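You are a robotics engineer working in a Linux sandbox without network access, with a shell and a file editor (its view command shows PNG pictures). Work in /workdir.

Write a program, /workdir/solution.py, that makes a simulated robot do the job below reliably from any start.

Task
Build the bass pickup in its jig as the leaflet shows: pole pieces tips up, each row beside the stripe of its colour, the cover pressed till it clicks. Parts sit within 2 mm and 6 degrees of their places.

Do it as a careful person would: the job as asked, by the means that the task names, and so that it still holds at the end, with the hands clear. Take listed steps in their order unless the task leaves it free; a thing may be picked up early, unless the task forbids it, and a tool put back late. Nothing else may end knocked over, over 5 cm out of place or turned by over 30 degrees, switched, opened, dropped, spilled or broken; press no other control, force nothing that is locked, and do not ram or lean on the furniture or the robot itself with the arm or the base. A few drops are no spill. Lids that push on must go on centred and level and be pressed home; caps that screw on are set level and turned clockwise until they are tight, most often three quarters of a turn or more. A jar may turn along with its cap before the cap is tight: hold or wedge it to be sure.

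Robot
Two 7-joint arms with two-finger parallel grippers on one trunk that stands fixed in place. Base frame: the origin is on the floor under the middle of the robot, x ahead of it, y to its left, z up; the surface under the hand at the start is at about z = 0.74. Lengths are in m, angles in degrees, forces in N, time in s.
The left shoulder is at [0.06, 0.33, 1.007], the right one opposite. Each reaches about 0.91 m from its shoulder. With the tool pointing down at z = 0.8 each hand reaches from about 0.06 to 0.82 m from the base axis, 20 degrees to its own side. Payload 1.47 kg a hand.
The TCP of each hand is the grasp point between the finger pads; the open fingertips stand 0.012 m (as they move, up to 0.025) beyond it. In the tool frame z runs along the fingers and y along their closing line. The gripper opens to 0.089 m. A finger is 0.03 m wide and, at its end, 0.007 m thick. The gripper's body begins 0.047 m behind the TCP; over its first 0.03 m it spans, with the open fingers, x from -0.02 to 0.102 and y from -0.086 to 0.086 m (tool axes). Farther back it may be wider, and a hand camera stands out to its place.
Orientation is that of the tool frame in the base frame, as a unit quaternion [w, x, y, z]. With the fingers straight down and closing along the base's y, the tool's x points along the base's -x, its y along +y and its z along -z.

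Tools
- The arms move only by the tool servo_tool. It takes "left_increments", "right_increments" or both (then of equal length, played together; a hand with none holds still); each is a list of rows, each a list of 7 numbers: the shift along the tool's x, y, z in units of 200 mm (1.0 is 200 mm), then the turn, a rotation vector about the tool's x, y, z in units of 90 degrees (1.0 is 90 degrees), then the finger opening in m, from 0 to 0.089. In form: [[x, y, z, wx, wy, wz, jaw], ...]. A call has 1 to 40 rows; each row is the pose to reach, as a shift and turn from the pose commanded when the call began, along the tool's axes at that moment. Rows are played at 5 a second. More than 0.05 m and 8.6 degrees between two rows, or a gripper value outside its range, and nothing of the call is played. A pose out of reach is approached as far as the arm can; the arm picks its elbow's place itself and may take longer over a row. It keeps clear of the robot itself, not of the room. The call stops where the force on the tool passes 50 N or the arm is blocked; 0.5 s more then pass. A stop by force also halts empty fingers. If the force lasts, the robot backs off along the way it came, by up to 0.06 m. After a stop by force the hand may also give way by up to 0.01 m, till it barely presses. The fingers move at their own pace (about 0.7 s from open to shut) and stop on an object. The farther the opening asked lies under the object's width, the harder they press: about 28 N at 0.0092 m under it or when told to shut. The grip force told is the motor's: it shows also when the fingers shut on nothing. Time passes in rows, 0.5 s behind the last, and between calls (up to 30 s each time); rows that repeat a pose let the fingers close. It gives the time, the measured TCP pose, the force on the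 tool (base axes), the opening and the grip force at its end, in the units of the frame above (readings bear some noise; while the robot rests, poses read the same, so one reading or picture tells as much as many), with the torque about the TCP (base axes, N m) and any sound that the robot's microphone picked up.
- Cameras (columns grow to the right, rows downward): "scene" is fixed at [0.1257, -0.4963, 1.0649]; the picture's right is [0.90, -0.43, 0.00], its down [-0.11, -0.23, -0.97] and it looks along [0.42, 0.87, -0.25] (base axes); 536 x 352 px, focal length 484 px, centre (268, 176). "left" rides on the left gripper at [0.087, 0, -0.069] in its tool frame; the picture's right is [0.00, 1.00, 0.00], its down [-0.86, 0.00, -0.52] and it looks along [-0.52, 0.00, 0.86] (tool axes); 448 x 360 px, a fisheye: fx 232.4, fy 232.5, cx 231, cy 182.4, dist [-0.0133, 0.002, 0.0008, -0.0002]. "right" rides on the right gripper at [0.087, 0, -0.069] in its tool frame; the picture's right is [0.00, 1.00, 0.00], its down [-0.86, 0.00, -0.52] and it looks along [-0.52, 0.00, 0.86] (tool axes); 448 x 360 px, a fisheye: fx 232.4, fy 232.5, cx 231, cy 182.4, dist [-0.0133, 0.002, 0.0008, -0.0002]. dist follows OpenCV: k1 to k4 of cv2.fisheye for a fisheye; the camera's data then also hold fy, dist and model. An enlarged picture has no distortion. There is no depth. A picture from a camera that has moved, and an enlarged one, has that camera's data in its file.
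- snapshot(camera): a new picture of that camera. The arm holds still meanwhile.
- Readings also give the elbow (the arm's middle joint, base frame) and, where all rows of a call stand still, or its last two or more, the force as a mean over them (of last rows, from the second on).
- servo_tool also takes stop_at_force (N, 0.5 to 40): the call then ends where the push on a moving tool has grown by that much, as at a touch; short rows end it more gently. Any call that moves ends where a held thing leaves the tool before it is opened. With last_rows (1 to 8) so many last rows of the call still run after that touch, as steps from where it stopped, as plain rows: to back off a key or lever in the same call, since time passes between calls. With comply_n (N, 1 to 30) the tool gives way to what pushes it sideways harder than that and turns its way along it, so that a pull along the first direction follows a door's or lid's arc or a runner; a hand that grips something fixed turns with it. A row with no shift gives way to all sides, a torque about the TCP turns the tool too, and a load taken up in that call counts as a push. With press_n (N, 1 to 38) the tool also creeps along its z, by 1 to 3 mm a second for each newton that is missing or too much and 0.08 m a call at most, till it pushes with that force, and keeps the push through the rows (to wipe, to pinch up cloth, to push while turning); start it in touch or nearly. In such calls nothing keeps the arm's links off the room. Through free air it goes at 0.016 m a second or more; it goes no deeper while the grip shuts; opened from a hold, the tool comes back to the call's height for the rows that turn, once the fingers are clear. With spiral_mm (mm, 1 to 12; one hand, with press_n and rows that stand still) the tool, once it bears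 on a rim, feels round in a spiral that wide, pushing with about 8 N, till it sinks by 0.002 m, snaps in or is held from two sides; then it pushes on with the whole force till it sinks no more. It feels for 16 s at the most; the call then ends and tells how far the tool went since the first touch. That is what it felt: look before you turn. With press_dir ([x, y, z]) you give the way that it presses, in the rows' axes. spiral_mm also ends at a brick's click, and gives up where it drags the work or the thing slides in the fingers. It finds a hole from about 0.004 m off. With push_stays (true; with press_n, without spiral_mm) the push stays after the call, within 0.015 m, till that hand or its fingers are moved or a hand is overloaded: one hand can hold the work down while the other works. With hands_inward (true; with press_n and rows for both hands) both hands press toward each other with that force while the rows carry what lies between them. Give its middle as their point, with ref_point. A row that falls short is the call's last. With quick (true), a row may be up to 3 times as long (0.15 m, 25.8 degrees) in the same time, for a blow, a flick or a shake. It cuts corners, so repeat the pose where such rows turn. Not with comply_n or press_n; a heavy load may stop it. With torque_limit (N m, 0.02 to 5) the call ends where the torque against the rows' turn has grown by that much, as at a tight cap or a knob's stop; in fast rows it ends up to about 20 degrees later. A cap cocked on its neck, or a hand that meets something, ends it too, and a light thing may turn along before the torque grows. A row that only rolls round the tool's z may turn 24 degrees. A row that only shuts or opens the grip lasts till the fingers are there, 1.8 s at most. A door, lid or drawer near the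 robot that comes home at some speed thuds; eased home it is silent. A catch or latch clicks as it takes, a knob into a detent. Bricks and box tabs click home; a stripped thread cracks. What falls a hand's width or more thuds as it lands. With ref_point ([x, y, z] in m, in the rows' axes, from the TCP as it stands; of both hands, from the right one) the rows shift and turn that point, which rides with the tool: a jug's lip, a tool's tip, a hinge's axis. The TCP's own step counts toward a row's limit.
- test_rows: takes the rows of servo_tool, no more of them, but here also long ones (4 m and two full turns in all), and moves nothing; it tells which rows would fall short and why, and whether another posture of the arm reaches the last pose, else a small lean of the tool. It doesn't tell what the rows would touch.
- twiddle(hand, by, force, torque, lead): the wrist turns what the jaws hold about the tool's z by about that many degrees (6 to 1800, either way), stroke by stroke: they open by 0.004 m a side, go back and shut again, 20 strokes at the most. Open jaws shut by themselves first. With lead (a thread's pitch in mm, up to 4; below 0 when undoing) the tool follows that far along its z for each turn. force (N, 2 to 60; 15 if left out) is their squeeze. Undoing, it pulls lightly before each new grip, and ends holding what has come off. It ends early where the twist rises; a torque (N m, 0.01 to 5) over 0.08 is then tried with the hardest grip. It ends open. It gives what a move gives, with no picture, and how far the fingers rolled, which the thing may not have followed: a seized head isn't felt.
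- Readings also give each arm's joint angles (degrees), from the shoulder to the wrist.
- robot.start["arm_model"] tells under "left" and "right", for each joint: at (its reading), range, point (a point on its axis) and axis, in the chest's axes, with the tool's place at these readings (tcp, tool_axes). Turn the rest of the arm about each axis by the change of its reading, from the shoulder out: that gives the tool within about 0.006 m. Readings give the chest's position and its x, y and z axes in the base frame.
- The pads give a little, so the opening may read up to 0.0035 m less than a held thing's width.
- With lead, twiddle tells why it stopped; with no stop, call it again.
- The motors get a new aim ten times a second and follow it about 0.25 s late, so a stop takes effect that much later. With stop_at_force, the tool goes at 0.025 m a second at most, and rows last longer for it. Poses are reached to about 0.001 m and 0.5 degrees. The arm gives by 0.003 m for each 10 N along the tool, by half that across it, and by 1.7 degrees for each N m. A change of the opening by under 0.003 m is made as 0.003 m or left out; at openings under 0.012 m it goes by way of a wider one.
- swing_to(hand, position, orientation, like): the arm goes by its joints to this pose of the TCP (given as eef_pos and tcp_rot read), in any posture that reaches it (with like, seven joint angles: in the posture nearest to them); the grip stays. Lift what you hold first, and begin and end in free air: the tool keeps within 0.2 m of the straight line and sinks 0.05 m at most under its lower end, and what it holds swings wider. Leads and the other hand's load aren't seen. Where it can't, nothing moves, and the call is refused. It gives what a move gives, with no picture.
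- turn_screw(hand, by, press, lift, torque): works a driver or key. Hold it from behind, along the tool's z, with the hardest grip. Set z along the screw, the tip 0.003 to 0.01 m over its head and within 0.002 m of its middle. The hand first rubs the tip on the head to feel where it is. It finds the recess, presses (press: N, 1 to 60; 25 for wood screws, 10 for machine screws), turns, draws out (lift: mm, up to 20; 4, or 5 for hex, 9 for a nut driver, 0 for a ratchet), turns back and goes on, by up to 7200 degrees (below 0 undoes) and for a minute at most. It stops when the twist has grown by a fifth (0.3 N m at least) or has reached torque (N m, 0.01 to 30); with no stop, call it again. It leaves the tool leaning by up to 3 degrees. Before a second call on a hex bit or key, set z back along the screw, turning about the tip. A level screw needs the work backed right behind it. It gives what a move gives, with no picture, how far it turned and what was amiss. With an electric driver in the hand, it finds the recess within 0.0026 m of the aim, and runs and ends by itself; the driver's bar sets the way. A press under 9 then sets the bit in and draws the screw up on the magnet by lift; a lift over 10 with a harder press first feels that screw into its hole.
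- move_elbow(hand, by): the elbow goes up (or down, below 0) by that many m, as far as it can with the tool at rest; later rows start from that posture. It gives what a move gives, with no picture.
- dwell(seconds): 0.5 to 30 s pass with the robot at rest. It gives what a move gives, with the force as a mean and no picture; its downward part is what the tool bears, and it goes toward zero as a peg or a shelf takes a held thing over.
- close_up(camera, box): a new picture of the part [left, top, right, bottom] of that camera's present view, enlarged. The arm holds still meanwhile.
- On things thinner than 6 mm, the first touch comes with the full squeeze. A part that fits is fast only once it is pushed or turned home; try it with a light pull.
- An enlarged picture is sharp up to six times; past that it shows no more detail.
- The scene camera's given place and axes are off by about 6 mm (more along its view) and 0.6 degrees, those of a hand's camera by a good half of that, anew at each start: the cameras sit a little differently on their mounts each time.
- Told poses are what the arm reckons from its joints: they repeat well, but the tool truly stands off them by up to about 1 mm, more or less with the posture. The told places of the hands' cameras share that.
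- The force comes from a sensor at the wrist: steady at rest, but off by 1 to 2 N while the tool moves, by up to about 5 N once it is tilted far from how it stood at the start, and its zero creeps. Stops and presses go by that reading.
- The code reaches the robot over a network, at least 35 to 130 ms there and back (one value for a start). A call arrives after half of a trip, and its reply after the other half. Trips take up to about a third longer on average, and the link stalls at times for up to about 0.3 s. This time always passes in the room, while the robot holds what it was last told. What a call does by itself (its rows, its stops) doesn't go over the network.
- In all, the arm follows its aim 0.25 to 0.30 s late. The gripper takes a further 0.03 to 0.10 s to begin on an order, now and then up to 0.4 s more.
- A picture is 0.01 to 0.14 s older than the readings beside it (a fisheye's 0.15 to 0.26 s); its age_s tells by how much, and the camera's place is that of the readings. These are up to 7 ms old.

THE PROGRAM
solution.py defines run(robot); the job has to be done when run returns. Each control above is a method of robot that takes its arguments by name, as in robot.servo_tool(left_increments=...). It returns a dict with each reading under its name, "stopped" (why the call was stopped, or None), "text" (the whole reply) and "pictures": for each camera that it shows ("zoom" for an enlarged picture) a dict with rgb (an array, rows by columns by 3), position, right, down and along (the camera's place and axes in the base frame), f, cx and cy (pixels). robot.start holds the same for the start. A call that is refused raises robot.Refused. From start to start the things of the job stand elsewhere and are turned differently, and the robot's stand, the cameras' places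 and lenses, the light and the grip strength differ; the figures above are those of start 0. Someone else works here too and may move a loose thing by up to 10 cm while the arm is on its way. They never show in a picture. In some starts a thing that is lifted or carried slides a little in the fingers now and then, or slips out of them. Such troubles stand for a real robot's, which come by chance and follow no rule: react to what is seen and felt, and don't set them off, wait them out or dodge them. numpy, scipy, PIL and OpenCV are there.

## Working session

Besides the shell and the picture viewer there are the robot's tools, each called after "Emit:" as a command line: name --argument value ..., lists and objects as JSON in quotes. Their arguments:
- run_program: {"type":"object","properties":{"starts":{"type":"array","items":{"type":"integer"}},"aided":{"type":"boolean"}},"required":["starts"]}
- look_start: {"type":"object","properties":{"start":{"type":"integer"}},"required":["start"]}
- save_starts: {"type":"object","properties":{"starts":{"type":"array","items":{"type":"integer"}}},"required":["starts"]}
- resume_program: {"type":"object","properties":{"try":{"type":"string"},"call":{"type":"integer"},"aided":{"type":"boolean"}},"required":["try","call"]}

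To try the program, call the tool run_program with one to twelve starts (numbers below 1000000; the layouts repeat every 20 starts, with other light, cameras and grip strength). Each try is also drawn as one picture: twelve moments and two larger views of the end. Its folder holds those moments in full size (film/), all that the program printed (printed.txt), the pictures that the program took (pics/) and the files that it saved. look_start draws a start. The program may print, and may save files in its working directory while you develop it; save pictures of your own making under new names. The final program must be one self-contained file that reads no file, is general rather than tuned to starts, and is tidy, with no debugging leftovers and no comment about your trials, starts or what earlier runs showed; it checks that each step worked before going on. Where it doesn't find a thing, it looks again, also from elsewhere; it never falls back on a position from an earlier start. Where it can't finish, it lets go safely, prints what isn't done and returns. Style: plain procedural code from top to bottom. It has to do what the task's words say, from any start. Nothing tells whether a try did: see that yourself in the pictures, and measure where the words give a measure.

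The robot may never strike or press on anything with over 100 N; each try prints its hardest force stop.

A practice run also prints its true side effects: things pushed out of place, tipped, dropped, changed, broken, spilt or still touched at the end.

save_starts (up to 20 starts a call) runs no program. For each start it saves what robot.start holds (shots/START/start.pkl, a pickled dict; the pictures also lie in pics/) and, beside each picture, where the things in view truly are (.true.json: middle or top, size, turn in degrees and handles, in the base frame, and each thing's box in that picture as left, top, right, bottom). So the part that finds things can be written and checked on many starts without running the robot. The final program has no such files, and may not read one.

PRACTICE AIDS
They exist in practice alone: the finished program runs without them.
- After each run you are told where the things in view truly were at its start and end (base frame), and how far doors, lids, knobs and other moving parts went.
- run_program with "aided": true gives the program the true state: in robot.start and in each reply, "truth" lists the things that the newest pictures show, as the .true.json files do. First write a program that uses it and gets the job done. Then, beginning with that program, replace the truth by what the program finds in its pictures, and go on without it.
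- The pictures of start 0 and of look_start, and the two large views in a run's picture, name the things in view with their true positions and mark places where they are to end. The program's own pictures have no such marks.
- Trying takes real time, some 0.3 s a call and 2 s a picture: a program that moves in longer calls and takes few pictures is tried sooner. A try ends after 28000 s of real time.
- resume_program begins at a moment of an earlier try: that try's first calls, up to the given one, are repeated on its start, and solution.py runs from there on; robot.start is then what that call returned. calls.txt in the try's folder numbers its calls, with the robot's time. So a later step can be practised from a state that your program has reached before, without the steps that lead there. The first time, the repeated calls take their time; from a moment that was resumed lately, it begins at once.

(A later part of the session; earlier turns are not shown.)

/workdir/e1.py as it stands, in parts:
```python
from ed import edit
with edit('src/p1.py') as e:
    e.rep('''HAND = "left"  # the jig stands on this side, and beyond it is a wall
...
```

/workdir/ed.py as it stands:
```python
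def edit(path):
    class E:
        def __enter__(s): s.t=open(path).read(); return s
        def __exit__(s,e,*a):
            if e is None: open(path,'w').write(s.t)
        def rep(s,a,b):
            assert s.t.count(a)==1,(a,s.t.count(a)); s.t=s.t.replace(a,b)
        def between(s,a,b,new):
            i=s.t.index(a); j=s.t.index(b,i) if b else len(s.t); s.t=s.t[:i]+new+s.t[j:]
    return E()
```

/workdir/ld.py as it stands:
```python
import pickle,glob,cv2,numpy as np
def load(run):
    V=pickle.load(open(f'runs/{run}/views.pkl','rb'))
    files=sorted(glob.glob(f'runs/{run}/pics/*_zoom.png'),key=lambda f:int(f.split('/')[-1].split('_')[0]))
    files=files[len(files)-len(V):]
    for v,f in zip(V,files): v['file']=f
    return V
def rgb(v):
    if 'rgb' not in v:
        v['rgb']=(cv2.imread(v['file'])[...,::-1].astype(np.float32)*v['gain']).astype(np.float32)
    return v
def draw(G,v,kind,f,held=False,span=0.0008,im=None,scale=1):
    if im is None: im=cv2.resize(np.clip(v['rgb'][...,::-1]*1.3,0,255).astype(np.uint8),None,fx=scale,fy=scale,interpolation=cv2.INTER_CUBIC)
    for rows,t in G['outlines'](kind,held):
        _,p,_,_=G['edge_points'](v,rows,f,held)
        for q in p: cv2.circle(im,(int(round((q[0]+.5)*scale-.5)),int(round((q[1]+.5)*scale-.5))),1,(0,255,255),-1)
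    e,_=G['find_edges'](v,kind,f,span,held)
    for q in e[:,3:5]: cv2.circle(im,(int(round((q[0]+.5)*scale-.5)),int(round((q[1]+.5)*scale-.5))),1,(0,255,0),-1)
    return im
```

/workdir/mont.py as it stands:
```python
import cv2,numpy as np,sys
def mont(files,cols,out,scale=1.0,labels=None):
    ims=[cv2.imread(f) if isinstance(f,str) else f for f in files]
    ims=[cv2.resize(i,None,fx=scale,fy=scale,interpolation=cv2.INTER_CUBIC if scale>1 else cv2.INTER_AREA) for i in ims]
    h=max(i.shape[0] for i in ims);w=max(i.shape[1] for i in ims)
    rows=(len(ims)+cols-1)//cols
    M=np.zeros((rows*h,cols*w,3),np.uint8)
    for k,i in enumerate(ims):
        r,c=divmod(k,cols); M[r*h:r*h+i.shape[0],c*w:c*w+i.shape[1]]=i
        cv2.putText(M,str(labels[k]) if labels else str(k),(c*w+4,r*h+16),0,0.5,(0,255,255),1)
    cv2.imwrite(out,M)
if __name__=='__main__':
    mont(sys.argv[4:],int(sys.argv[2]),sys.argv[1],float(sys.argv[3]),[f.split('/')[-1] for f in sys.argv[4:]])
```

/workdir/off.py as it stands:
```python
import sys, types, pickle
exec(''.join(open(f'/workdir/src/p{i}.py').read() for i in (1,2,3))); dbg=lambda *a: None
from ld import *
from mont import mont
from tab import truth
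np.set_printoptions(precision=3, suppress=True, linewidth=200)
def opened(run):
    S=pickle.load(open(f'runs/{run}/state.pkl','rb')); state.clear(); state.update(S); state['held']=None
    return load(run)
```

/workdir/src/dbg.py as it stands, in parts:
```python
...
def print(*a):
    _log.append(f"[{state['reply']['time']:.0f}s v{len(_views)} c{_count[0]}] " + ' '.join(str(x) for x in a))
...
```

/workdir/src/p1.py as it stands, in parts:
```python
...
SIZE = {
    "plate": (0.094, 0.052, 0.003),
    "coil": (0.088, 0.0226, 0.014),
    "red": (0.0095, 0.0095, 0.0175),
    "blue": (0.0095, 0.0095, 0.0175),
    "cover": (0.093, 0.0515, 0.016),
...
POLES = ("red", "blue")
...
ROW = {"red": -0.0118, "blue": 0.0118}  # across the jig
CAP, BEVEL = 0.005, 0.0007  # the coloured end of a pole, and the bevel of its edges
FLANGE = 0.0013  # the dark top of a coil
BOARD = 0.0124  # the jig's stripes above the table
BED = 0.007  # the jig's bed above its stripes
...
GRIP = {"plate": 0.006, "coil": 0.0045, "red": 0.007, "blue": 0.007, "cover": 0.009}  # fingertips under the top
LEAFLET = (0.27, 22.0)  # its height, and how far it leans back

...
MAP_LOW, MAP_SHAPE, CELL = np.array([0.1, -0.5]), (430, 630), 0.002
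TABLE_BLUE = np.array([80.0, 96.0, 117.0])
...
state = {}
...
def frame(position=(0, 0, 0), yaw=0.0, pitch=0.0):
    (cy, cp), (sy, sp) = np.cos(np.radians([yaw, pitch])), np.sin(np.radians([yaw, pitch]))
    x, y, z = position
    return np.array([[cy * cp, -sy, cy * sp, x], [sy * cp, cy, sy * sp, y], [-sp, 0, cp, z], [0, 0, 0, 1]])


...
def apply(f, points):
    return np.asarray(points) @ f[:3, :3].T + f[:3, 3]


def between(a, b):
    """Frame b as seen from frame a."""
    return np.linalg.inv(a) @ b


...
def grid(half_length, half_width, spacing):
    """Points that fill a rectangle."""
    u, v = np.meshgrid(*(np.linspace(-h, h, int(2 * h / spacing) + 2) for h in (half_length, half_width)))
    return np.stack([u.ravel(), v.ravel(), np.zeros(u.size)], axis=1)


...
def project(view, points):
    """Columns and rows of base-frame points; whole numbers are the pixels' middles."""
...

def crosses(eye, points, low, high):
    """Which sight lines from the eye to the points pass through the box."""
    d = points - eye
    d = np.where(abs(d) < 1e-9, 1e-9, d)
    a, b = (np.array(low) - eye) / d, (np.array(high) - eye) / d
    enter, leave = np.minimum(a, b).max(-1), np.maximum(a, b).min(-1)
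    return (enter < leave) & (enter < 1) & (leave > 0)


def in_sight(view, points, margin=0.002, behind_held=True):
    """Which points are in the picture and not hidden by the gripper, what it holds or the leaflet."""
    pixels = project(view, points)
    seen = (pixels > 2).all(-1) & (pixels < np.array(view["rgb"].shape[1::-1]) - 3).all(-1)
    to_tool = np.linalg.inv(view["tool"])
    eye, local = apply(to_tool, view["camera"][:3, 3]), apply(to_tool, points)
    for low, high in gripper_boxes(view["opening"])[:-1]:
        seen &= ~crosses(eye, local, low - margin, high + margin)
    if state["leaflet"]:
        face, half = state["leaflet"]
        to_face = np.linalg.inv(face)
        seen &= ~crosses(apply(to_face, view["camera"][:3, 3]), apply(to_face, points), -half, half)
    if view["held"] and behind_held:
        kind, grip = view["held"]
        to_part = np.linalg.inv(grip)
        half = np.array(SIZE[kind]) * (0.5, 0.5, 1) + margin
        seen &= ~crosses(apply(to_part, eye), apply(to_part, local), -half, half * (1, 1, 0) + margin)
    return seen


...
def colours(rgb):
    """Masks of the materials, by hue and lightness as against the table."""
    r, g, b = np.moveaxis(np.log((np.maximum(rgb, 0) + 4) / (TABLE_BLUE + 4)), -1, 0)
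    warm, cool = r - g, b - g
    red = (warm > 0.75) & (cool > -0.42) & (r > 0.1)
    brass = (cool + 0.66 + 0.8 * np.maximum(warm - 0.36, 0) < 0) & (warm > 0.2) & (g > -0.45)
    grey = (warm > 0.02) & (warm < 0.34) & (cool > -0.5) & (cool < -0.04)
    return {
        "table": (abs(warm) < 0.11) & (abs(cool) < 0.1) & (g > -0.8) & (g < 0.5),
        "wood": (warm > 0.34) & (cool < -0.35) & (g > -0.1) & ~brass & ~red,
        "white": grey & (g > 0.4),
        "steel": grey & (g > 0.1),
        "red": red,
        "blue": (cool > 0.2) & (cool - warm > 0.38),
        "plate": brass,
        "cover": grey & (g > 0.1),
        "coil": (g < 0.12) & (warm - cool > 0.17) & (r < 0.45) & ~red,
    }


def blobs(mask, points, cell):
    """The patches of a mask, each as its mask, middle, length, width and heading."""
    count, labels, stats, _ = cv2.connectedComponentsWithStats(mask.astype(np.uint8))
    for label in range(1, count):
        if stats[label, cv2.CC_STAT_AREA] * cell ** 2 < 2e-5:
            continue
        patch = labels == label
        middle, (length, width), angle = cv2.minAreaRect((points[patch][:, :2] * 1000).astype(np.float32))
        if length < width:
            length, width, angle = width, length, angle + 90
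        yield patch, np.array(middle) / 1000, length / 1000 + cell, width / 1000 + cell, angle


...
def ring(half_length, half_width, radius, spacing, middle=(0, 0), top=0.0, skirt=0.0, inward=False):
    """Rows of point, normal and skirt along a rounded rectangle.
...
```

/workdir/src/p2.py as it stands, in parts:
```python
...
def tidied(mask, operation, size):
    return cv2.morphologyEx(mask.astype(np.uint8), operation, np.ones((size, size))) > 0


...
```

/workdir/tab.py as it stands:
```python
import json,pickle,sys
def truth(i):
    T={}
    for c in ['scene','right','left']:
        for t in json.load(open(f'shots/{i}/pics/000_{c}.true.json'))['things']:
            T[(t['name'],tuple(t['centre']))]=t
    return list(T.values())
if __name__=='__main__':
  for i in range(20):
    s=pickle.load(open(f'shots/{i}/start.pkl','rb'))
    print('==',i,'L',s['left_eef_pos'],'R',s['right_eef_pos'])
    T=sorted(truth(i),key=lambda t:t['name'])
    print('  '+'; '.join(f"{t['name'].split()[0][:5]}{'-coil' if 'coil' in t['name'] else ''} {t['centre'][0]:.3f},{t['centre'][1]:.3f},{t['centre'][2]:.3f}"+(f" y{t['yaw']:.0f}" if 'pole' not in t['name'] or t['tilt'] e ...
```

View /workdir/tmp/m.png

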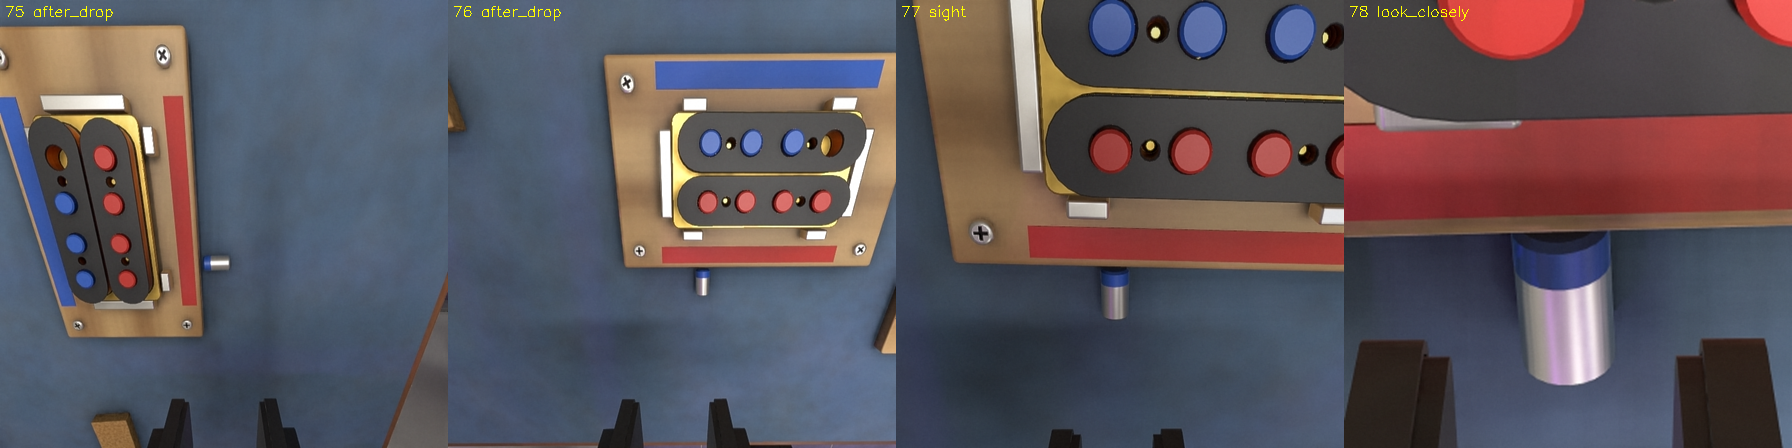

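```bash
cd /workdir && python - <<'E'
from ed import edit
with edit('src/p1.py') as e:
    e.rep('''LEAFLET = (0.27, 22.0)''','''JIG = [  # its pieces as boxes: the middle of the top, the size, the material
    ((0, 0, -0.0004), (0.156, 0.1, 0.012), "wood"), ((0, 0, BED), (0.094, 0.035, BED), "steel"),
    *(((0, y, 0), (0.11, 0.01, 0.001), colour) for colour, y in (("red", -0.042), ("blue", 0.042))),
    *(((x, 0, BED + 0.002), (0.006, 0.04, 0.009), "steel") for x in (-0.051, 0.051)),
    *(((x, y, BED + 0.002), (0.012, 0.005, 0.009), "steel") for x in (-0.036, 0.036) for y in (-0.0295, 0.0295)),
    *(((x, y, 0.001), (0.007, 0.007, 0.002), "steel") for x in (-0.069, 0.069) for y in (-0.039, 0.039)),
]
LEAFLET = (0.27, 22.0)''')
    e.between('def crosses(','def in_sight(','''def entry(eye, points, low, high):
    """At which share of their length the sight lines from the eye to the points enter the box; 9 if they don't."""
    d = points - eye
    d = np.where(abs(d) < 1e-9, 1e-9, d)
    a, b = (np.array(low) - eye) / d, (np.array(high) - eye) / d
    enter, leave = np.minimum(a, b).max(-1), np.maximum(a, b).min(-1)
    return np.where((enter < leave) & (leave > 0), enter, 9)


''')
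    e.rep('seen &= ~crosses(eye, local, low - margin, high + margin)','seen &= entry(eye, local, low - margin, high + margin) > 1')
    e.rep('seen &= ~crosses(apply(to_face, view["camera"][:3, 3]), apply(to_face, points), -half, half)','seen &= entry(apply(to_face, view["camera"][:3, 3]), apply(to_face, points), -half, half) > 1')
    e.rep('seen &= ~crosses(apply(to_part, eye), apply(to_part, local), -half, half * (1, 1, 0) + margin)','seen &= entry(apply(to_part, eye), apply(to_part, local), -half, half * (1, 1, 0) + margin) > 1')
E
cat > src/hunt.py <<'E'


# ------------------------------------------------- a part that lies anyhow

def solids(but=None):
    """All that is known to stand about, as boxes: the frame of the top, the size and the material."""
    boxes = [(state["jig"] @ frame(top), size, material) for top, size, material in JIG]
    for thing in state["things"] + state["built"]:
        kind, f = thing["kind"], thing["frame"]
        if thing is not but and kind in POLES:
            boxes += [(f, (*SIZE[kind][:2], CAP), kind),
                      (f @ frame([0, 0, -CAP]), np.array(SIZE[kind]) - (0, 0, CAP), "steel")]
        elif thing is not but:
            boxes.append((f, SIZE[kind], kind))
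        if thing is not but and kind == "plate":
            boxes += [(f @ frame([u, v, PIN]), (0.004, 0.004, PIN), kind) for u in (-0.019, 0.019) for v in ROW.values()]
    return boxes


def evidence(view, kind):
    """For each pixel: how much it speaks for the part's two materials, and how far off known things are."""
    rows, columns = np.indices(view["rgb"].shape[:2])[:, 1::2, 1::2].reshape(2, -1)
    rays = np.column_stack([columns - view["cx"], rows - view["cy"], np.full(len(rows), view["f"])]) / view["f"]
    eye, ends = view["camera"][:3, 3], apply(view["camera"], rays)
    depth = (eye[2] - state["table"]) / np.maximum(eye[2] - ends[:, 2], 0.1)
    known = np.full(len(rays), "table")
    for f, size, material in solids():
        to_box, half = np.linalg.inv(f), np.array(size) * (0.5, 0.5, 1)
        hit = entry(apply(to_box, eye), apply(to_box, ends), -half, half * (1, 1, 0))
        known[hit < depth], depth = "steel" if material == "cover" else material, np.minimum(hit, depth)

    def image(values):
        small = values.reshape(len(view["rgb"]) // 2, -1).astype(np.float32)
        return cv2.resize(small, view["rgb"].shape[1::-1], interpolation=cv2.INTER_NEAREST)

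    seen = image(in_sight(view, apply(view["camera"], rays * depth[:, None])))
    masks, spread = colours(cv2.GaussianBlur(view["rgb"], (0, 0), 0.8)), 0.001 * view["f"] / np.median(depth)
    layers = []
    for material in (kind, "steel" if kind in POLES else kind):
        expected = cv2.GaussianBlur(image(known == material.replace("cover", "steel")), (0, 0), spread) > 0.1
        layer = seen * np.where(masks[material], np.where(expected, 0.25, 1), -0.4)
        layers.append(cv2.GaussianBlur(layer.astype(np.float32), (0, 0), spread / 2))
    return np.array(layers + [image(depth)])


def skin(kind):
    """Points all over a part, from its middle: rows of point, normal times area, and whether it is bare steel."""
    a, b, c = np.array(SIZE[kind]) / 2
    spacing = 0.0017 if kind in POLES else 0.006
    rim = ring(a, b, b if kind == "coil" else min(b, 0.00475), spacing)
    levels = np.linspace(-c + 0.0005, c - 0.0005, int(2 * c / spacing) + 1 + (c > 0.002))
    rows = [np.column_stack([rim[:, :2], np.full(len(rim), z), rim[:, 3:6] * 2 * c / len(levels)]) for z in levels]
    for inset, side in product(np.arange(0.0005, b, spacing), (-1, 1)):
        rim = ring(a - inset, b - inset, max((b if kind == "coil" else 0.00475) - inset, 0), spacing, top=side * c)
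        rows.append(np.column_stack([rim[:, :3], np.tile([0, 0, side * spacing], (len(rim), 1))]))
    rows = np.vstack(rows)
    return rows[:, :3], rows[:, 3:], (rows[:, 2] < c - CAP) & (kind in POLES)


def search(views, kind, place, half):
    """The frame in which the part best covers what the views show of its colours, and how well it does."""
    layers, (points, normals, steel) = [evidence(view, kind) for view in views], skin(kind)
    chance = np.random.default_rng(0)

    def sample(view, layer, spots):
        u, v = np.rint(project(view, spots.reshape(-1, 3))).astype(int).T
        values = layer[:, v.clip(0, layer.shape[1] - 1), u.clip(0, layer.shape[2] - 1)].reshape(3, *spots.shape[:-1])
        return values[:2] * ((spots - view["camera"][:3, 3]) @ view["camera"][:3, 2] < values[2] + 0.002)

    def merits(middles, turns):
        spots, outward = (v @ turns.as_matrix().transpose(0, 2, 1) for v in (points, normals))
        spots, total, area = spots + middles[:, None], 0, 0
        for view, layer in zip(views, layers):
            to_eye = view["camera"][:3, 3] - middles
            to_eye /= np.linalg.norm(to_eye, axis=1, keepdims=True)
            facing = np.maximum(np.einsum("npk,nk->np", outward, to_eye), 0)
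            mirrored = 2 * facing * outward[..., 2] / (normals ** 2).sum(1) - to_eye[:, 2:]
            facing *= ~steel | (mirrored > 0.2)  # bare steel is bright only where it mirrors the ceiling
            values = sample(view, layer, spots)
            total, area = total + (np.where(steel, values[1], values[0]) * facing).sum(1), area + facing.sum(1)
        return total / area - 100 * np.maximum(state["table"] - spots[..., 2].min(1), 0)

    cells = np.vstack([grid(half, half, half / 40) + (*place[:2], state["table"] + z) for z in np.arange(0.003, 0.05, 0.003)])
    votes = sum(sample(view, layer, cells).max(0) for view, layer in zip(views, layers))
    middles = cells[chance.choice(np.argsort(-votes)[:600], 2000)]
    lean = chance.normal(0, 2 if kind in POLES else 0.4, (2000, 3))
    turns = Rotation.from_euler("z", chance.uniform(0, 2 * np.pi, (2000, 1))) * Rotation.from_rotvec(lean)
    for step in 0.75 ** np.arange(13):
        merit = merits(middles, turns)
        parents = np.repeat(np.argsort(-merit)[:60], 10)
        scatter = step * (np.arange(600) % 10 > 0)[:, None] * chance.normal(size=(2, 600, 3))
        middles = middles[parents] + scatter[0] * SIZE[kind][0] ** 0.5 * 0.02
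        turns = Rotation.from_rotvec(scatter[1] * 0.35) * turns[parents]
    f = frame(middles[0])
    f[:3, :3] = turns[0].as_matrix()
    return f @ frame([0, 0, SIZE[kind][2] / 2]), float(merit.max())
E
python - <<'E'
from ed import edit
with edit('/workdir/src/p1.py') as e:
    e.rep('FLANGE = 0.0013','PIN = 0.008  # the pins on the base plate\nFLANGE = 0.0013')
E
cat > t_hunt.py <<'E'
exec(open('off.py').read()); exec(open('src/hunt.py').read())
import time
def wire(v,kind,f,col=(0,255,255),im=None):
    if im is None: im=np.clip(v['rgb'][...,::-1]*1.2,0,255).astype(np.uint8).copy()
    a,b,h=SIZE[kind][0]/2,SIZE[kind][1]/2,SIZE[kind][2]
    for z in (0,-h)+((-CAP,) if kind in POLES else ()):
        p=project(v,apply(f,ring(a,b,b if kind=='coil' else 0.00475,0.0006,top=z)[:,:3]))
        for q in p: cv2.circle(im,(int(round(q[0])),int(round(q[1]))),0,col if z>-h else (255,0,255),-1)
    return im
def desc(kind,f):
    c=apply(f,[0,0,-SIZE[kind][2]/2]); a=f[:3,2] if kind in POLES else f[:3,0]
    return f"{c*1000} tilt {np.degrees(np.arccos(f[2,2])):.0f} yaw {np.degrees(np.arctan2(a[1],a[0])):.0f}"
if __name__=='__main__':
    V=opened('025_start5'); vs=[rgb(V[i]) for i in (75,76,77)]
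    state['things']=[t for t in state['things'] if t['kind']!='blue']
    t=time.time(); f,m=search(vs,'blue',np.array([0.56,0.2]),0.11); print(desc('blue',f),m,time.time()-t)
    ims=[wire(v,'blue',f) for v in vs+[rgb(V[78])]]
    for v in vs[:2]:
        L=evidence(v,'blue'); ims+=[cv2.cvtColor(np.clip((l+0.4)*180,0,255).astype(np.uint8),cv2.COLOR_GRAY2BGR) for l in L[:2]]
    mont(ims,4,'tmp/m.png')
E
python t_hunt.py
```

```text
[596.36  150.717 750.461] tilt 162 yaw -113 0.7824726681346571 1.4094207286834717
```

View /workdir/tmp/m.png

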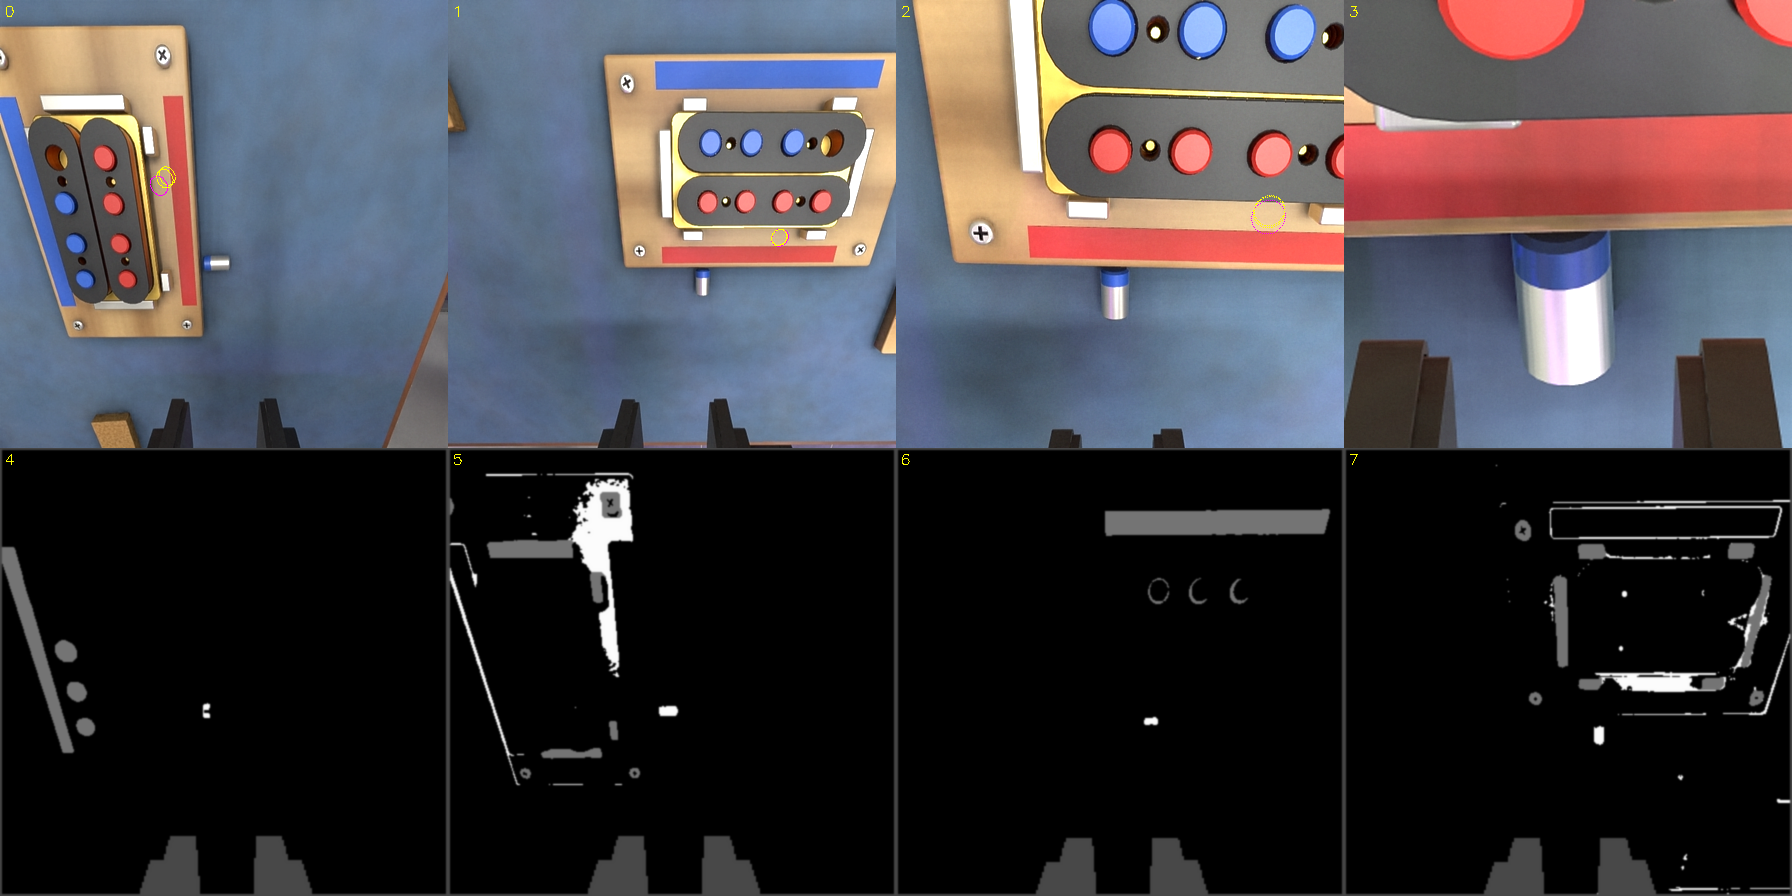

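```bash
cd /workdir && cat > t_col.py <<'E'
exec(open('t_hunt.py').read().split("if __name__")[0])
import glob
def labels(view):
    rows, columns = np.indices(view["rgb"].shape[:2])[:, 1::2, 1::2].reshape(2, -1)
    rays = np.column_stack([columns - view["cx"], rows - view["cy"], np.full(len(rows), view["f"])]) / view["f"]
    eye, ends = view["camera"][:3, 3], apply(view["camera"], rays)
    depth = (eye[2] - state["table"]) / np.maximum(eye[2] - ends[:, 2], 0.1)
    known = np.full(len(rays), "table"); top=np.zeros(len(rays),bool)
    for f, size, material in solids():
        to_box, half = np.linalg.inv(f), np.array(size) * (0.5, 0.5, 1)
        e=apply(to_box, eye); d=apply(to_box, ends)
        hit = entry(e, d, -half, half * (1, 1, 0))
        p=e+(d-e)*hit[:,None]; m=hit<depth
        ok=abs(p[:,2])<1e-5
        if size[0]==size[1]: ok&=np.hypot(p[:,0],p[:,1])<size[0]/2
        if material in('coil','cover'): ok&=(abs(p[:,0])<0.036)&(abs(abs(p[:,1])-(0.0118 if material=='cover' else 0))>0.0065)
        known[m]=material; top[m]=ok[m]; depth=np.minimum(hit,depth)
    P=apply(view["camera"], rays * depth[:, None])
    idx=((P[:,:2]-MAP_LOW)/CELL).astype(int).clip(0,np.array(MAP_SHAPE)-1)
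    top|=(known=='table')&tidied(state['map']['table'],cv2.MORPH_ERODE,9)[idx[:,0],idx[:,1]]
    top&=in_sight(view,P,0.006)
    return known.reshape(len(view['rgb'])//2,-1),top.reshape(len(view['rgb'])//2,-1)
D={}
for run in ['020_start0','020_start2','023_start4','023_start5','025_start1','025_start16','025_start19','025_start5']:
    V=opened(run)
    for v in V:
        if v['caller'][1] in('inspect','sight') and v.get('things') is not None and not isinstance(v['built'],dict) and all(isinstance(b,dict) for b in v['built']):
            v=rgb(v); state['things']=v['things']; state['built']=v['built']
            if v['caller'][1]=='inspect' and not any(b['kind']=='coil' for b in v['built'][2:]): continue
            k,top=labels(v); im=cv2.GaussianBlur(v['rgb'],(0,0),0.8)[1::2,1::2]
            for m in np.unique(k):
                mm=cv2.erode(((k==m)&top).astype(np.uint8),np.ones((3,3)))>0
                px=im[mm]; D.setdefault(m,[]).append(px[np.random.permutation(len(px))[:150]])
D={k:np.vstack(v) for k,v in D.items()}; pickle.dump(D,open('tmp/col.pkl','wb')); print({k:len(v) for k,v in D.items()})
E
python t_col.py && cat > t_col2.py <<'E'
exec(open('off.py').read())
D=pickle.load(open('tmp/col.pkl','rb')); C=dict(table=(160,120,90),wood=(60,130,200),red=(0,0,255),blue=(255,60,0),steel=(255,255,255),plate=(0,255,255),coil=(0,200,0),cover=(255,0,255))
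A=np.zeros((700,1400,3),np.uint8)
for k,px in D.items():
    r,g,b=np.log((px+4)/(TABLE_BLUE+4)).T; w,c=r-g,b-g
    m=colours(px); print(k,{n:round(float(x.mean()),2) for n,x in m.items() if x.mean()>0.01})
    for x,y,z in list(zip(w,c,g))[::max(len(w)//4000,1)]:
        for p in ((int(250+x*250),int(300-y*300)),(int(1150+(y-x)*200),int(300-z*220))):
            if 0<=p[0]<1400 and 0<=p[1]<700: A[p[1],p[0]]=C[k]
for t in np.arange(-1,2,0.5):
    cv2.line(A,(int(250+t*250),0),(int(250+t*250),8),(255,255,255)); cv2.putText(A,str(t),(int(250+t*250),20),0,0.4,(255,255,255)); cv2.putText(A,str(t),(0,int(300-t*300)),0,0.4,(255,255,255))
    cv2.putText(A,str(-t),(int(1150-t*200),20),0,0.4,(255,255,255)); cv2.putText(A,str(t),(720,int(300-t*220)),0,0.4,(255,255,255))
cv2.imwrite('tmp/m.png',A)
E
python t_col2.py
```

```text
{np.str_('blue'): 11221, np.str_('plate'): 8029, np.str_('red'): 11097, np.str_('steel'): 10267, np.str_('table'): 16200, np.str_('wood'): 12803, np.str_('coil'): 10955, np.str_('cover'): 2372}
blue {'blue': 0.8}
plate {'wood': 0.04, 'white': 0.08, 'steel': 0.08, 'plate': 0.7, 'cover': 0.08, 'coil': 0.08}
red {'red': 0.99}
steel {'white': 0.82, 'steel': 0.92, 'cover': 0.92, 'coil': 0.05}
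table {'table': 1.0}
wood {'wood': 0.88, 'white': 0.04, 'steel': 0.05, 'cover': 0.05, 'coil': 0.14}
coil {'table': 0.01, 'white': 0.04, 'steel': 0.09, 'cover': 0.09, 'coil': 0.92}
cover {'white': 1.0, 'steel': 1.0, 'cover': 1.0}
```

View /workdir/tmp/m.png

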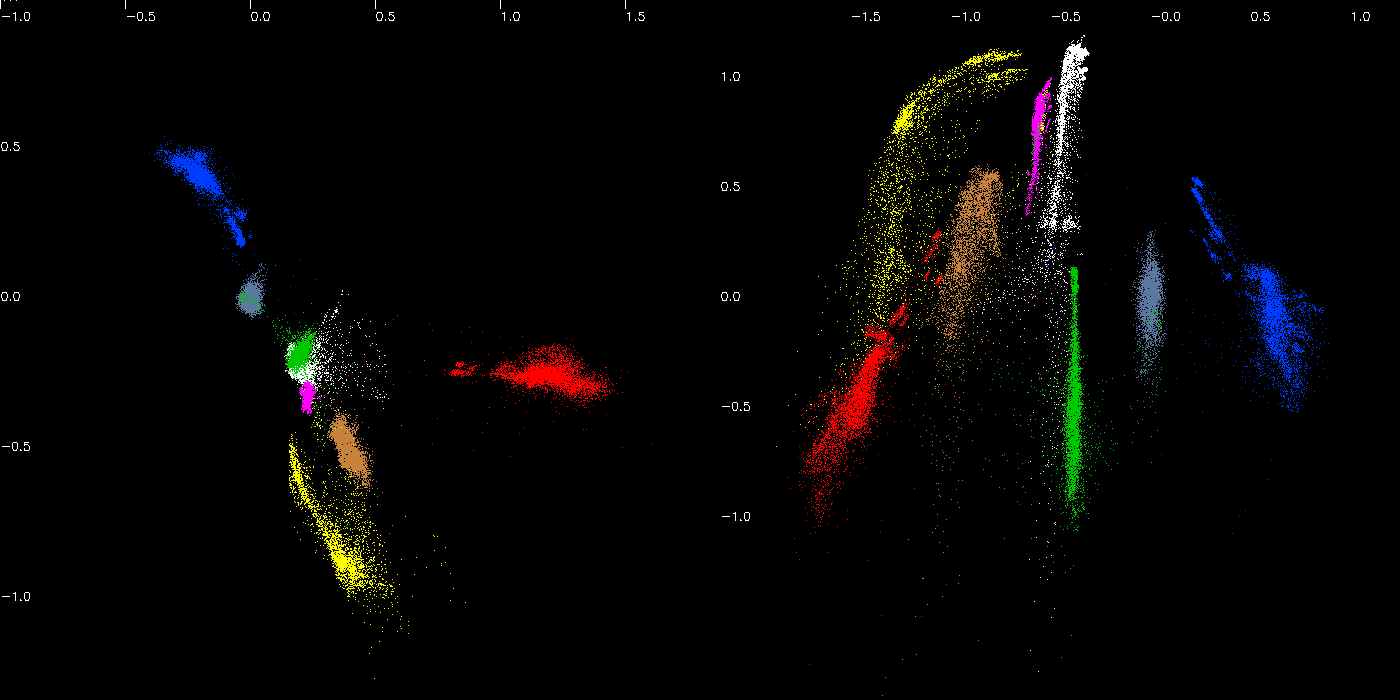

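```bash
cd /workdir && python - <<'E'
exec(open('t_hunt.py').read().split("if __name__")[0])
ims=[]
for run,idx in (('025_start5',None),('025_start16',None),('025_start19',None),('023_start2',None)):
    V=opened(run)
    vs=[v for v in V if v['caller'][1]=='look_closely' and 'coil' in [t['kind'] for t in v['things']] and len(v['built'])==1][:1]+[v for v in V if v['caller'][1]=='measure_held' and v['held'][0]=='coil'][:1]
    for v in vs:
        v=rgb(v); im=cv2.GaussianBlur(v['rgb'],(0,0),0.8)
        r,g,b=np.moveaxis(np.log((im+4)/(TABLE_BLUE+4)),-1,0); w,c=r-g,b-g
        m=(w>0.5)&(c<-0.35)&(g<0)
        if m.sum()>50: print(run,m.sum(),[np.percentile(x[m],[10,50,90]) for x in (w,c,g)])
        ims.append(cv2.imread(v['file']))
mont(ims,4,'tmp/m.png',0.7)
E
cat t_sur.py
```

```text
025_start5 5443 [array([0.549, 0.713, 0.955]), array([-0.808, -0.558, -0.397]), array([-1.866, -1.513, -0.124])]
025_start5 10703 [array([0.554, 0.969, 1.323]), array([-2.066, -1.069, -0.434]), array([-1.61 , -0.666, -0.209])]
025_start16 10305 [array([0.569, 0.649, 0.99 ]), array([-0.868, -0.535, -0.425]), array([-1.761, -1.13 , -0.233])]
025_start16 10825 [array([0.568, 0.995, 1.409]), array([-1.95 , -1.021, -0.427]), array([-1.766, -0.687, -0.219])]
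025_start19 4309 [array([0.581, 0.737, 1.012]), array([-0.839, -0.619, -0.397]), array([-1.86 , -1.394, -0.84 ])]
025_start19 10259 [array([0.555, 0.974, 1.351]), array([-1.944, -1.085, -0.433]), array([-1.687, -0.714, -0.199])]
exec(open('off.py').read())
import glob,re
KIND={'brass':'plate','pickup coil':'coil','red-':'red','blue-':'blue','eight':'cover'}
def parts(start):
    out=[]
    for t in truth(start%20):
        for k,v in KIND.items():
            if t['name'].startswith(k): out.append((v,np.array(t['centre']),t['yaw']))
    return out
def check(run,show=None):
    V=opened(run); start=int(run.split('start')[1]); x,y=state['jig'][:2,3]
    idx=[n for n,v in enumerate(V) if v['caller'][1] in('survey','<listcomp>')][:8]
    mids=[np.array([x-0.02+dx,y+a,state['table']]) for a in (0.27,0.08,-0.11,-0.3) for dx in (-0.11,0.11)]
    found=[]
    for n,m in zip(idx,mids):
        v=rgb(V[n]); found+=[dict(t,n=n) for t in spot_slabs(v,m,0.19)+spot_poles(v,m,0.19)]
    P=parts(start); line=[]
    for k,c,yaw in P:
        hits=[t for t in found if t['kind']==k and np.linalg.norm(t['frame'][:2,3]-c[:2])<0.01]
        line.append(f"{k[:2]}:"+('/'.join(f"{t['share']:.1f}"[1:]+'L'*int(lies(t['frame'])) if t['share']<0.95 else '1'+'L'*int(lies(t['frame'])) for t in hits) or f'MISS{c[:2]}'))
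    false=[(t['kind'],t['frame'][:2,3],round(t['share'],2),t['n']) for t in found if not any(t['kind']==k and np.linalg.norm(t['frame'][:2,3]-c[:2])<0.01 for k,c,_ in P)]
    print(run,' '.join(line),'FALSE',false)
    return V,idx,mids
if __name__=='__main__':
    for r in sys.argv[1:]: check(r)
```

View /workdir/tmp/m.png

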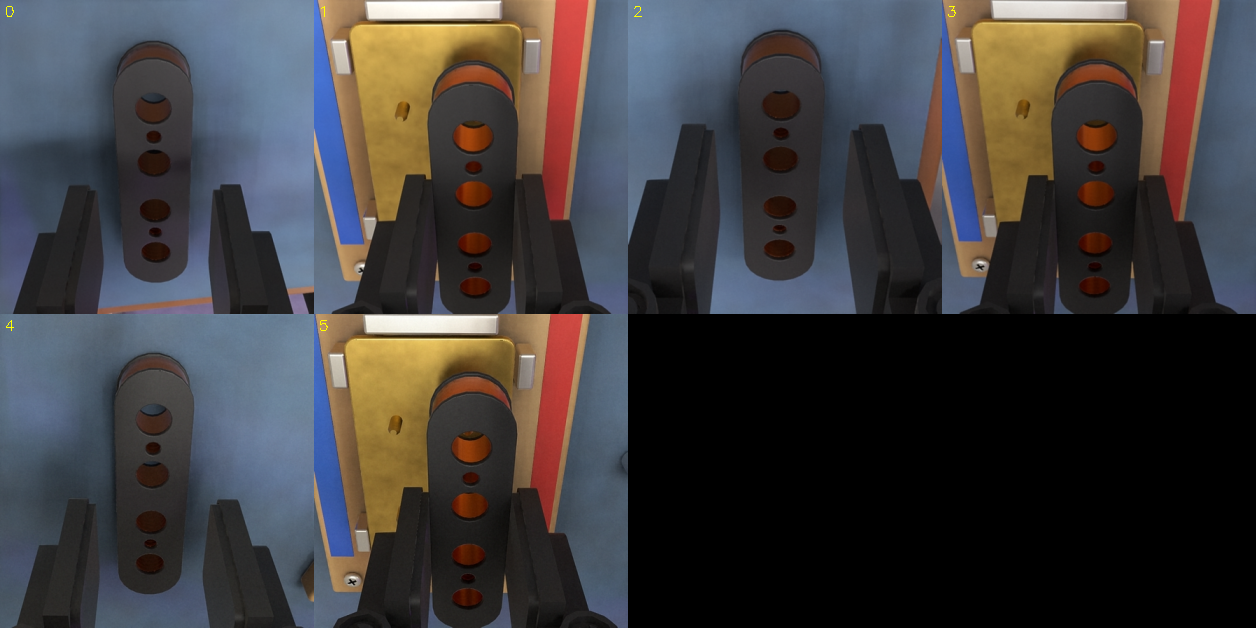

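```bash
cd /workdir && python - <<'E'
from ed import edit
with edit('src/p1.py') as e:
    e.between('    red = (warm > 0.75)','def blobs(','''    red = (warm > 0.7) & (cool > -0.42) & (r > 0.1)
    brass = (cool + np.interp(warm, (0.26, 0.33, 0.36, 1.36), (0.45, 0.66, 0.66, 1.46)) < 0) & (warm > 0.1) & (g > -0.45)
    wood = (warm > 0.31) & (cool < -0.35) & ~brass & ~red
    grey = (warm > 0.02) & (warm < 0.31) & (cool > -0.45) & (cool < -0.04)
    return {
        "table": (abs(warm) < 0.11) & (abs(cool) < 0.1) & (g > -0.8) & (g < 0.5),
        "wood": wood & (g > -0.1),
        "white": grey & (g > 0.4),
        "steel": (warm > 0.08) & (warm < 0.45) & (cool > -0.35) & (warm - cool > 0.15) & (g > 0.1),
        "red": red,
        "blue": (cool > 0.13) & (cool - warm > 0.38 - 0.35 * np.clip(g, 0, 0.55)),
        "plate": brass,
        "cover": grey & (g > 0.1),
        "coil": (g < 0.18) & (warm - cool > 0.17) & (r < 0.5) & ~red & ~brass & ~(wood & (warm < 0.5) & (g > -0.6)),
    }


''')
with edit('src/hunt.py') as e:
    e.between('    layers = []','    return np.array(layers','''    layers = []
    for material, weight in ((kind, 2), ("steel", 0.8)) if kind in POLES else ((kind, 1),) * 2:
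        expected = cv2.GaussianBlur(image(known == material.replace("cover", "steel")), (0, 0), spread) > 0.1
        layer = seen * weight * np.where(masks[material], np.where(expected, 0.2, 1), -0.6)
        layers.append(cv2.GaussianBlur(layer.astype(np.float32), (0, 0), spread / 2))
''')
    e.between('def skin(','    def sample(','''def skin(kind):
    """Points all over a part, from its middle, with their normals and areas."""
    a, b, c = np.array(SIZE[kind]) / 2
    spacing, radius = 0.0017 if kind in POLES else 0.006, b if kind == "coil" else 0.00475
    levels = np.linspace(-c + 0.0005, c - 0.0005, int(2 * c / spacing) + 1)
    rows = [[u, v, z, du, dv, 0, spacing * 2 * c / len(levels)]
            for u, v, _, du, dv, _, _ in ring(a, b, radius, spacing) for z in levels]
    for inset in np.arange(0.0005, b, spacing):
        rows += [[u, v, side * c, 0, 0, side, spacing * min(spacing, inset + spacing / 2)] for side in (-1, 1)
                 for u, v in ring(a - inset, b - inset, max(radius - inset, 0), spacing)[:, :2]]
    return np.split(np.array(rows), [3, 6], axis=1)


def search(views, kind, place, half):
    """The frame in which the part best covers what the views show of its colours, and how well it does."""
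    layers, (points, normals, areas) = [evidence(view, kind) for view in views], skin(kind)
    steel = (points[:, 2] < SIZE[kind][2] / 2 - CAP) & (kind in POLES)
    weights = areas.ravel() / (np.prod(sorted(SIZE[kind])[1:]) * len(views))
    chance = np.random.default_rng(0)

''')
    e.between('        spots, total, area =','    middles = cells[','''        spots += middles[:, None]
        merit = -100 * np.maximum(state["table"] - spots[..., 2].min(1), 0)
        for view, layer in zip(views, layers):
            to_eye = view["camera"][:3, 3] - middles
            to_eye /= np.linalg.norm(to_eye, axis=1, keepdims=True)
            facing = np.maximum(np.einsum("npk,nk->np", outward, to_eye), 0)
            bright = 2 * facing * outward[..., 2] - to_eye[:, 2:] > 0.2  # where steel mirrors the ceiling
            values = sample(view, layer, spots)
            merit += (np.where(steel, values[1] * bright, values[0]) * facing) @ weights
        return merit

    cells = np.vstack([grid(half, half, half / 40) + (*place[:2], state["table"] + z) for z in np.arange(0.003, 0.05, 0.003)])
    votes = sum(sample(view, layer, cells)[0] for view, layer in zip(views, layers))
''')
    e.rep('np.argsort(-votes)[:600]','np.argsort(-votes)[:60 if kind in POLES else 600]')
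E
python t_hunt.py; python t_sur.py 025_start1 025_start5 025_start16 025_start19 023_start2 023_start4 020_start0 019_start3
```

```text
[566.843 197.443 747.042] tilt 98 yaw 3 0.755590563312987 1.3881886005401611
025_start1 pl:1/1/1/1 co:1/.9 co:1/.8 re:.7/.7 bl:1/1/.6/.6 bl:.5 re:1/1/.6/.7 bl:.6/.6/1/.8 re:1/.6 re:1/.8/.6 bl:.8/1/.6/.7 co:.9/.9 FALSE [('cover', array([ 0.802, -0.017]), 0.62, 14)]
025_start5 pl:1/1/1/1 co:.8/.8 co:.8/1 bl:.6/.6 bl:.6/.6 re:.9/1/1/1 re:1/1/.7/.8 bl:MISS[ 0.589 -0.156] co:.9/.9 FALSE [('red', array([0.54 , 0.108]), 1.0, 9), ('blue', array([0.681, 0.066]), 0.73, 10), ('red', array([0.54 , 0.108]), 0.72, 11), ('red', array([ 0.635, -0.007]), 1.0, 11), ('blue', array([0.681, 0.066]), 0.72, 11), ('red', array([0.541, 0.109]), 0.72, 12), ('red', array([ 0.635, -0.007]), 1.0, 12), ('blue', array([0.682, 0.066]), 0.57, 12), ('red', array([ 0.636, -0.006]), 0.67, 13), ('red', array([ 0.635, -0.007]), 0.73, 14)]
025_start16 pl:1/1/1/1 co:.9/.9 co:.8/1 re:1/.7/.7 bl:.6/.6 bl:.7/.6 re:1/1/1/1 bl:.8/.6 re:1/.7 re:.7/.7 bl:.7/.8/1/.7 co:1/.8 FALSE []
025_start19 pl:1/1 co:.9/.8 co:1/1 re:1 bl:.5/.7 bl:.7/.6 re:.8/.8/.7 bl:1/.5 re:.8/.6 re:.8/.7 bl:.8/.6 co:.9/.9 FALSE []
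023_start2 pl:1/1 co:.8/.8 co:.9/.8 re:1/.8 bl:1/.6 bl:.8/.6/.7 re:1/.5 bl:1/.6 re:.8/.7 re:1/1/.6/1 bl:.9/.6/.7 co:.9 FALSE []
023_start4 pl:1/1 co:1/.8 co:.9 re:.7/.8/1 bl:1/.6/1 bl:1/.6/.7 re:1/1/.8/1 bl:1 re:1/1 re:.7/.6 bl:.6/.8 co:.9 FALSE []
020_start0 pl:1/1 co:.7/.7 co:.8/.9 re:1/.7 bl:.6/.5 bl:.5/.6 re:1/1 bl:.8/.6 re:.7/.8 re:.9/.6 bl:.9/.6 co:.9/.9 FALSE []
019_start3 pl:1/1/1/1 co:.9/.9 co:.8/.9 re:.7/.7 bl:.9/.6 bl:1/.9/1/.7 re:.7/.6 bl:1 re:.6/.6 re:1/1/.7/.8 bl:.8/.6 co:.9/.9 FALSE []
```

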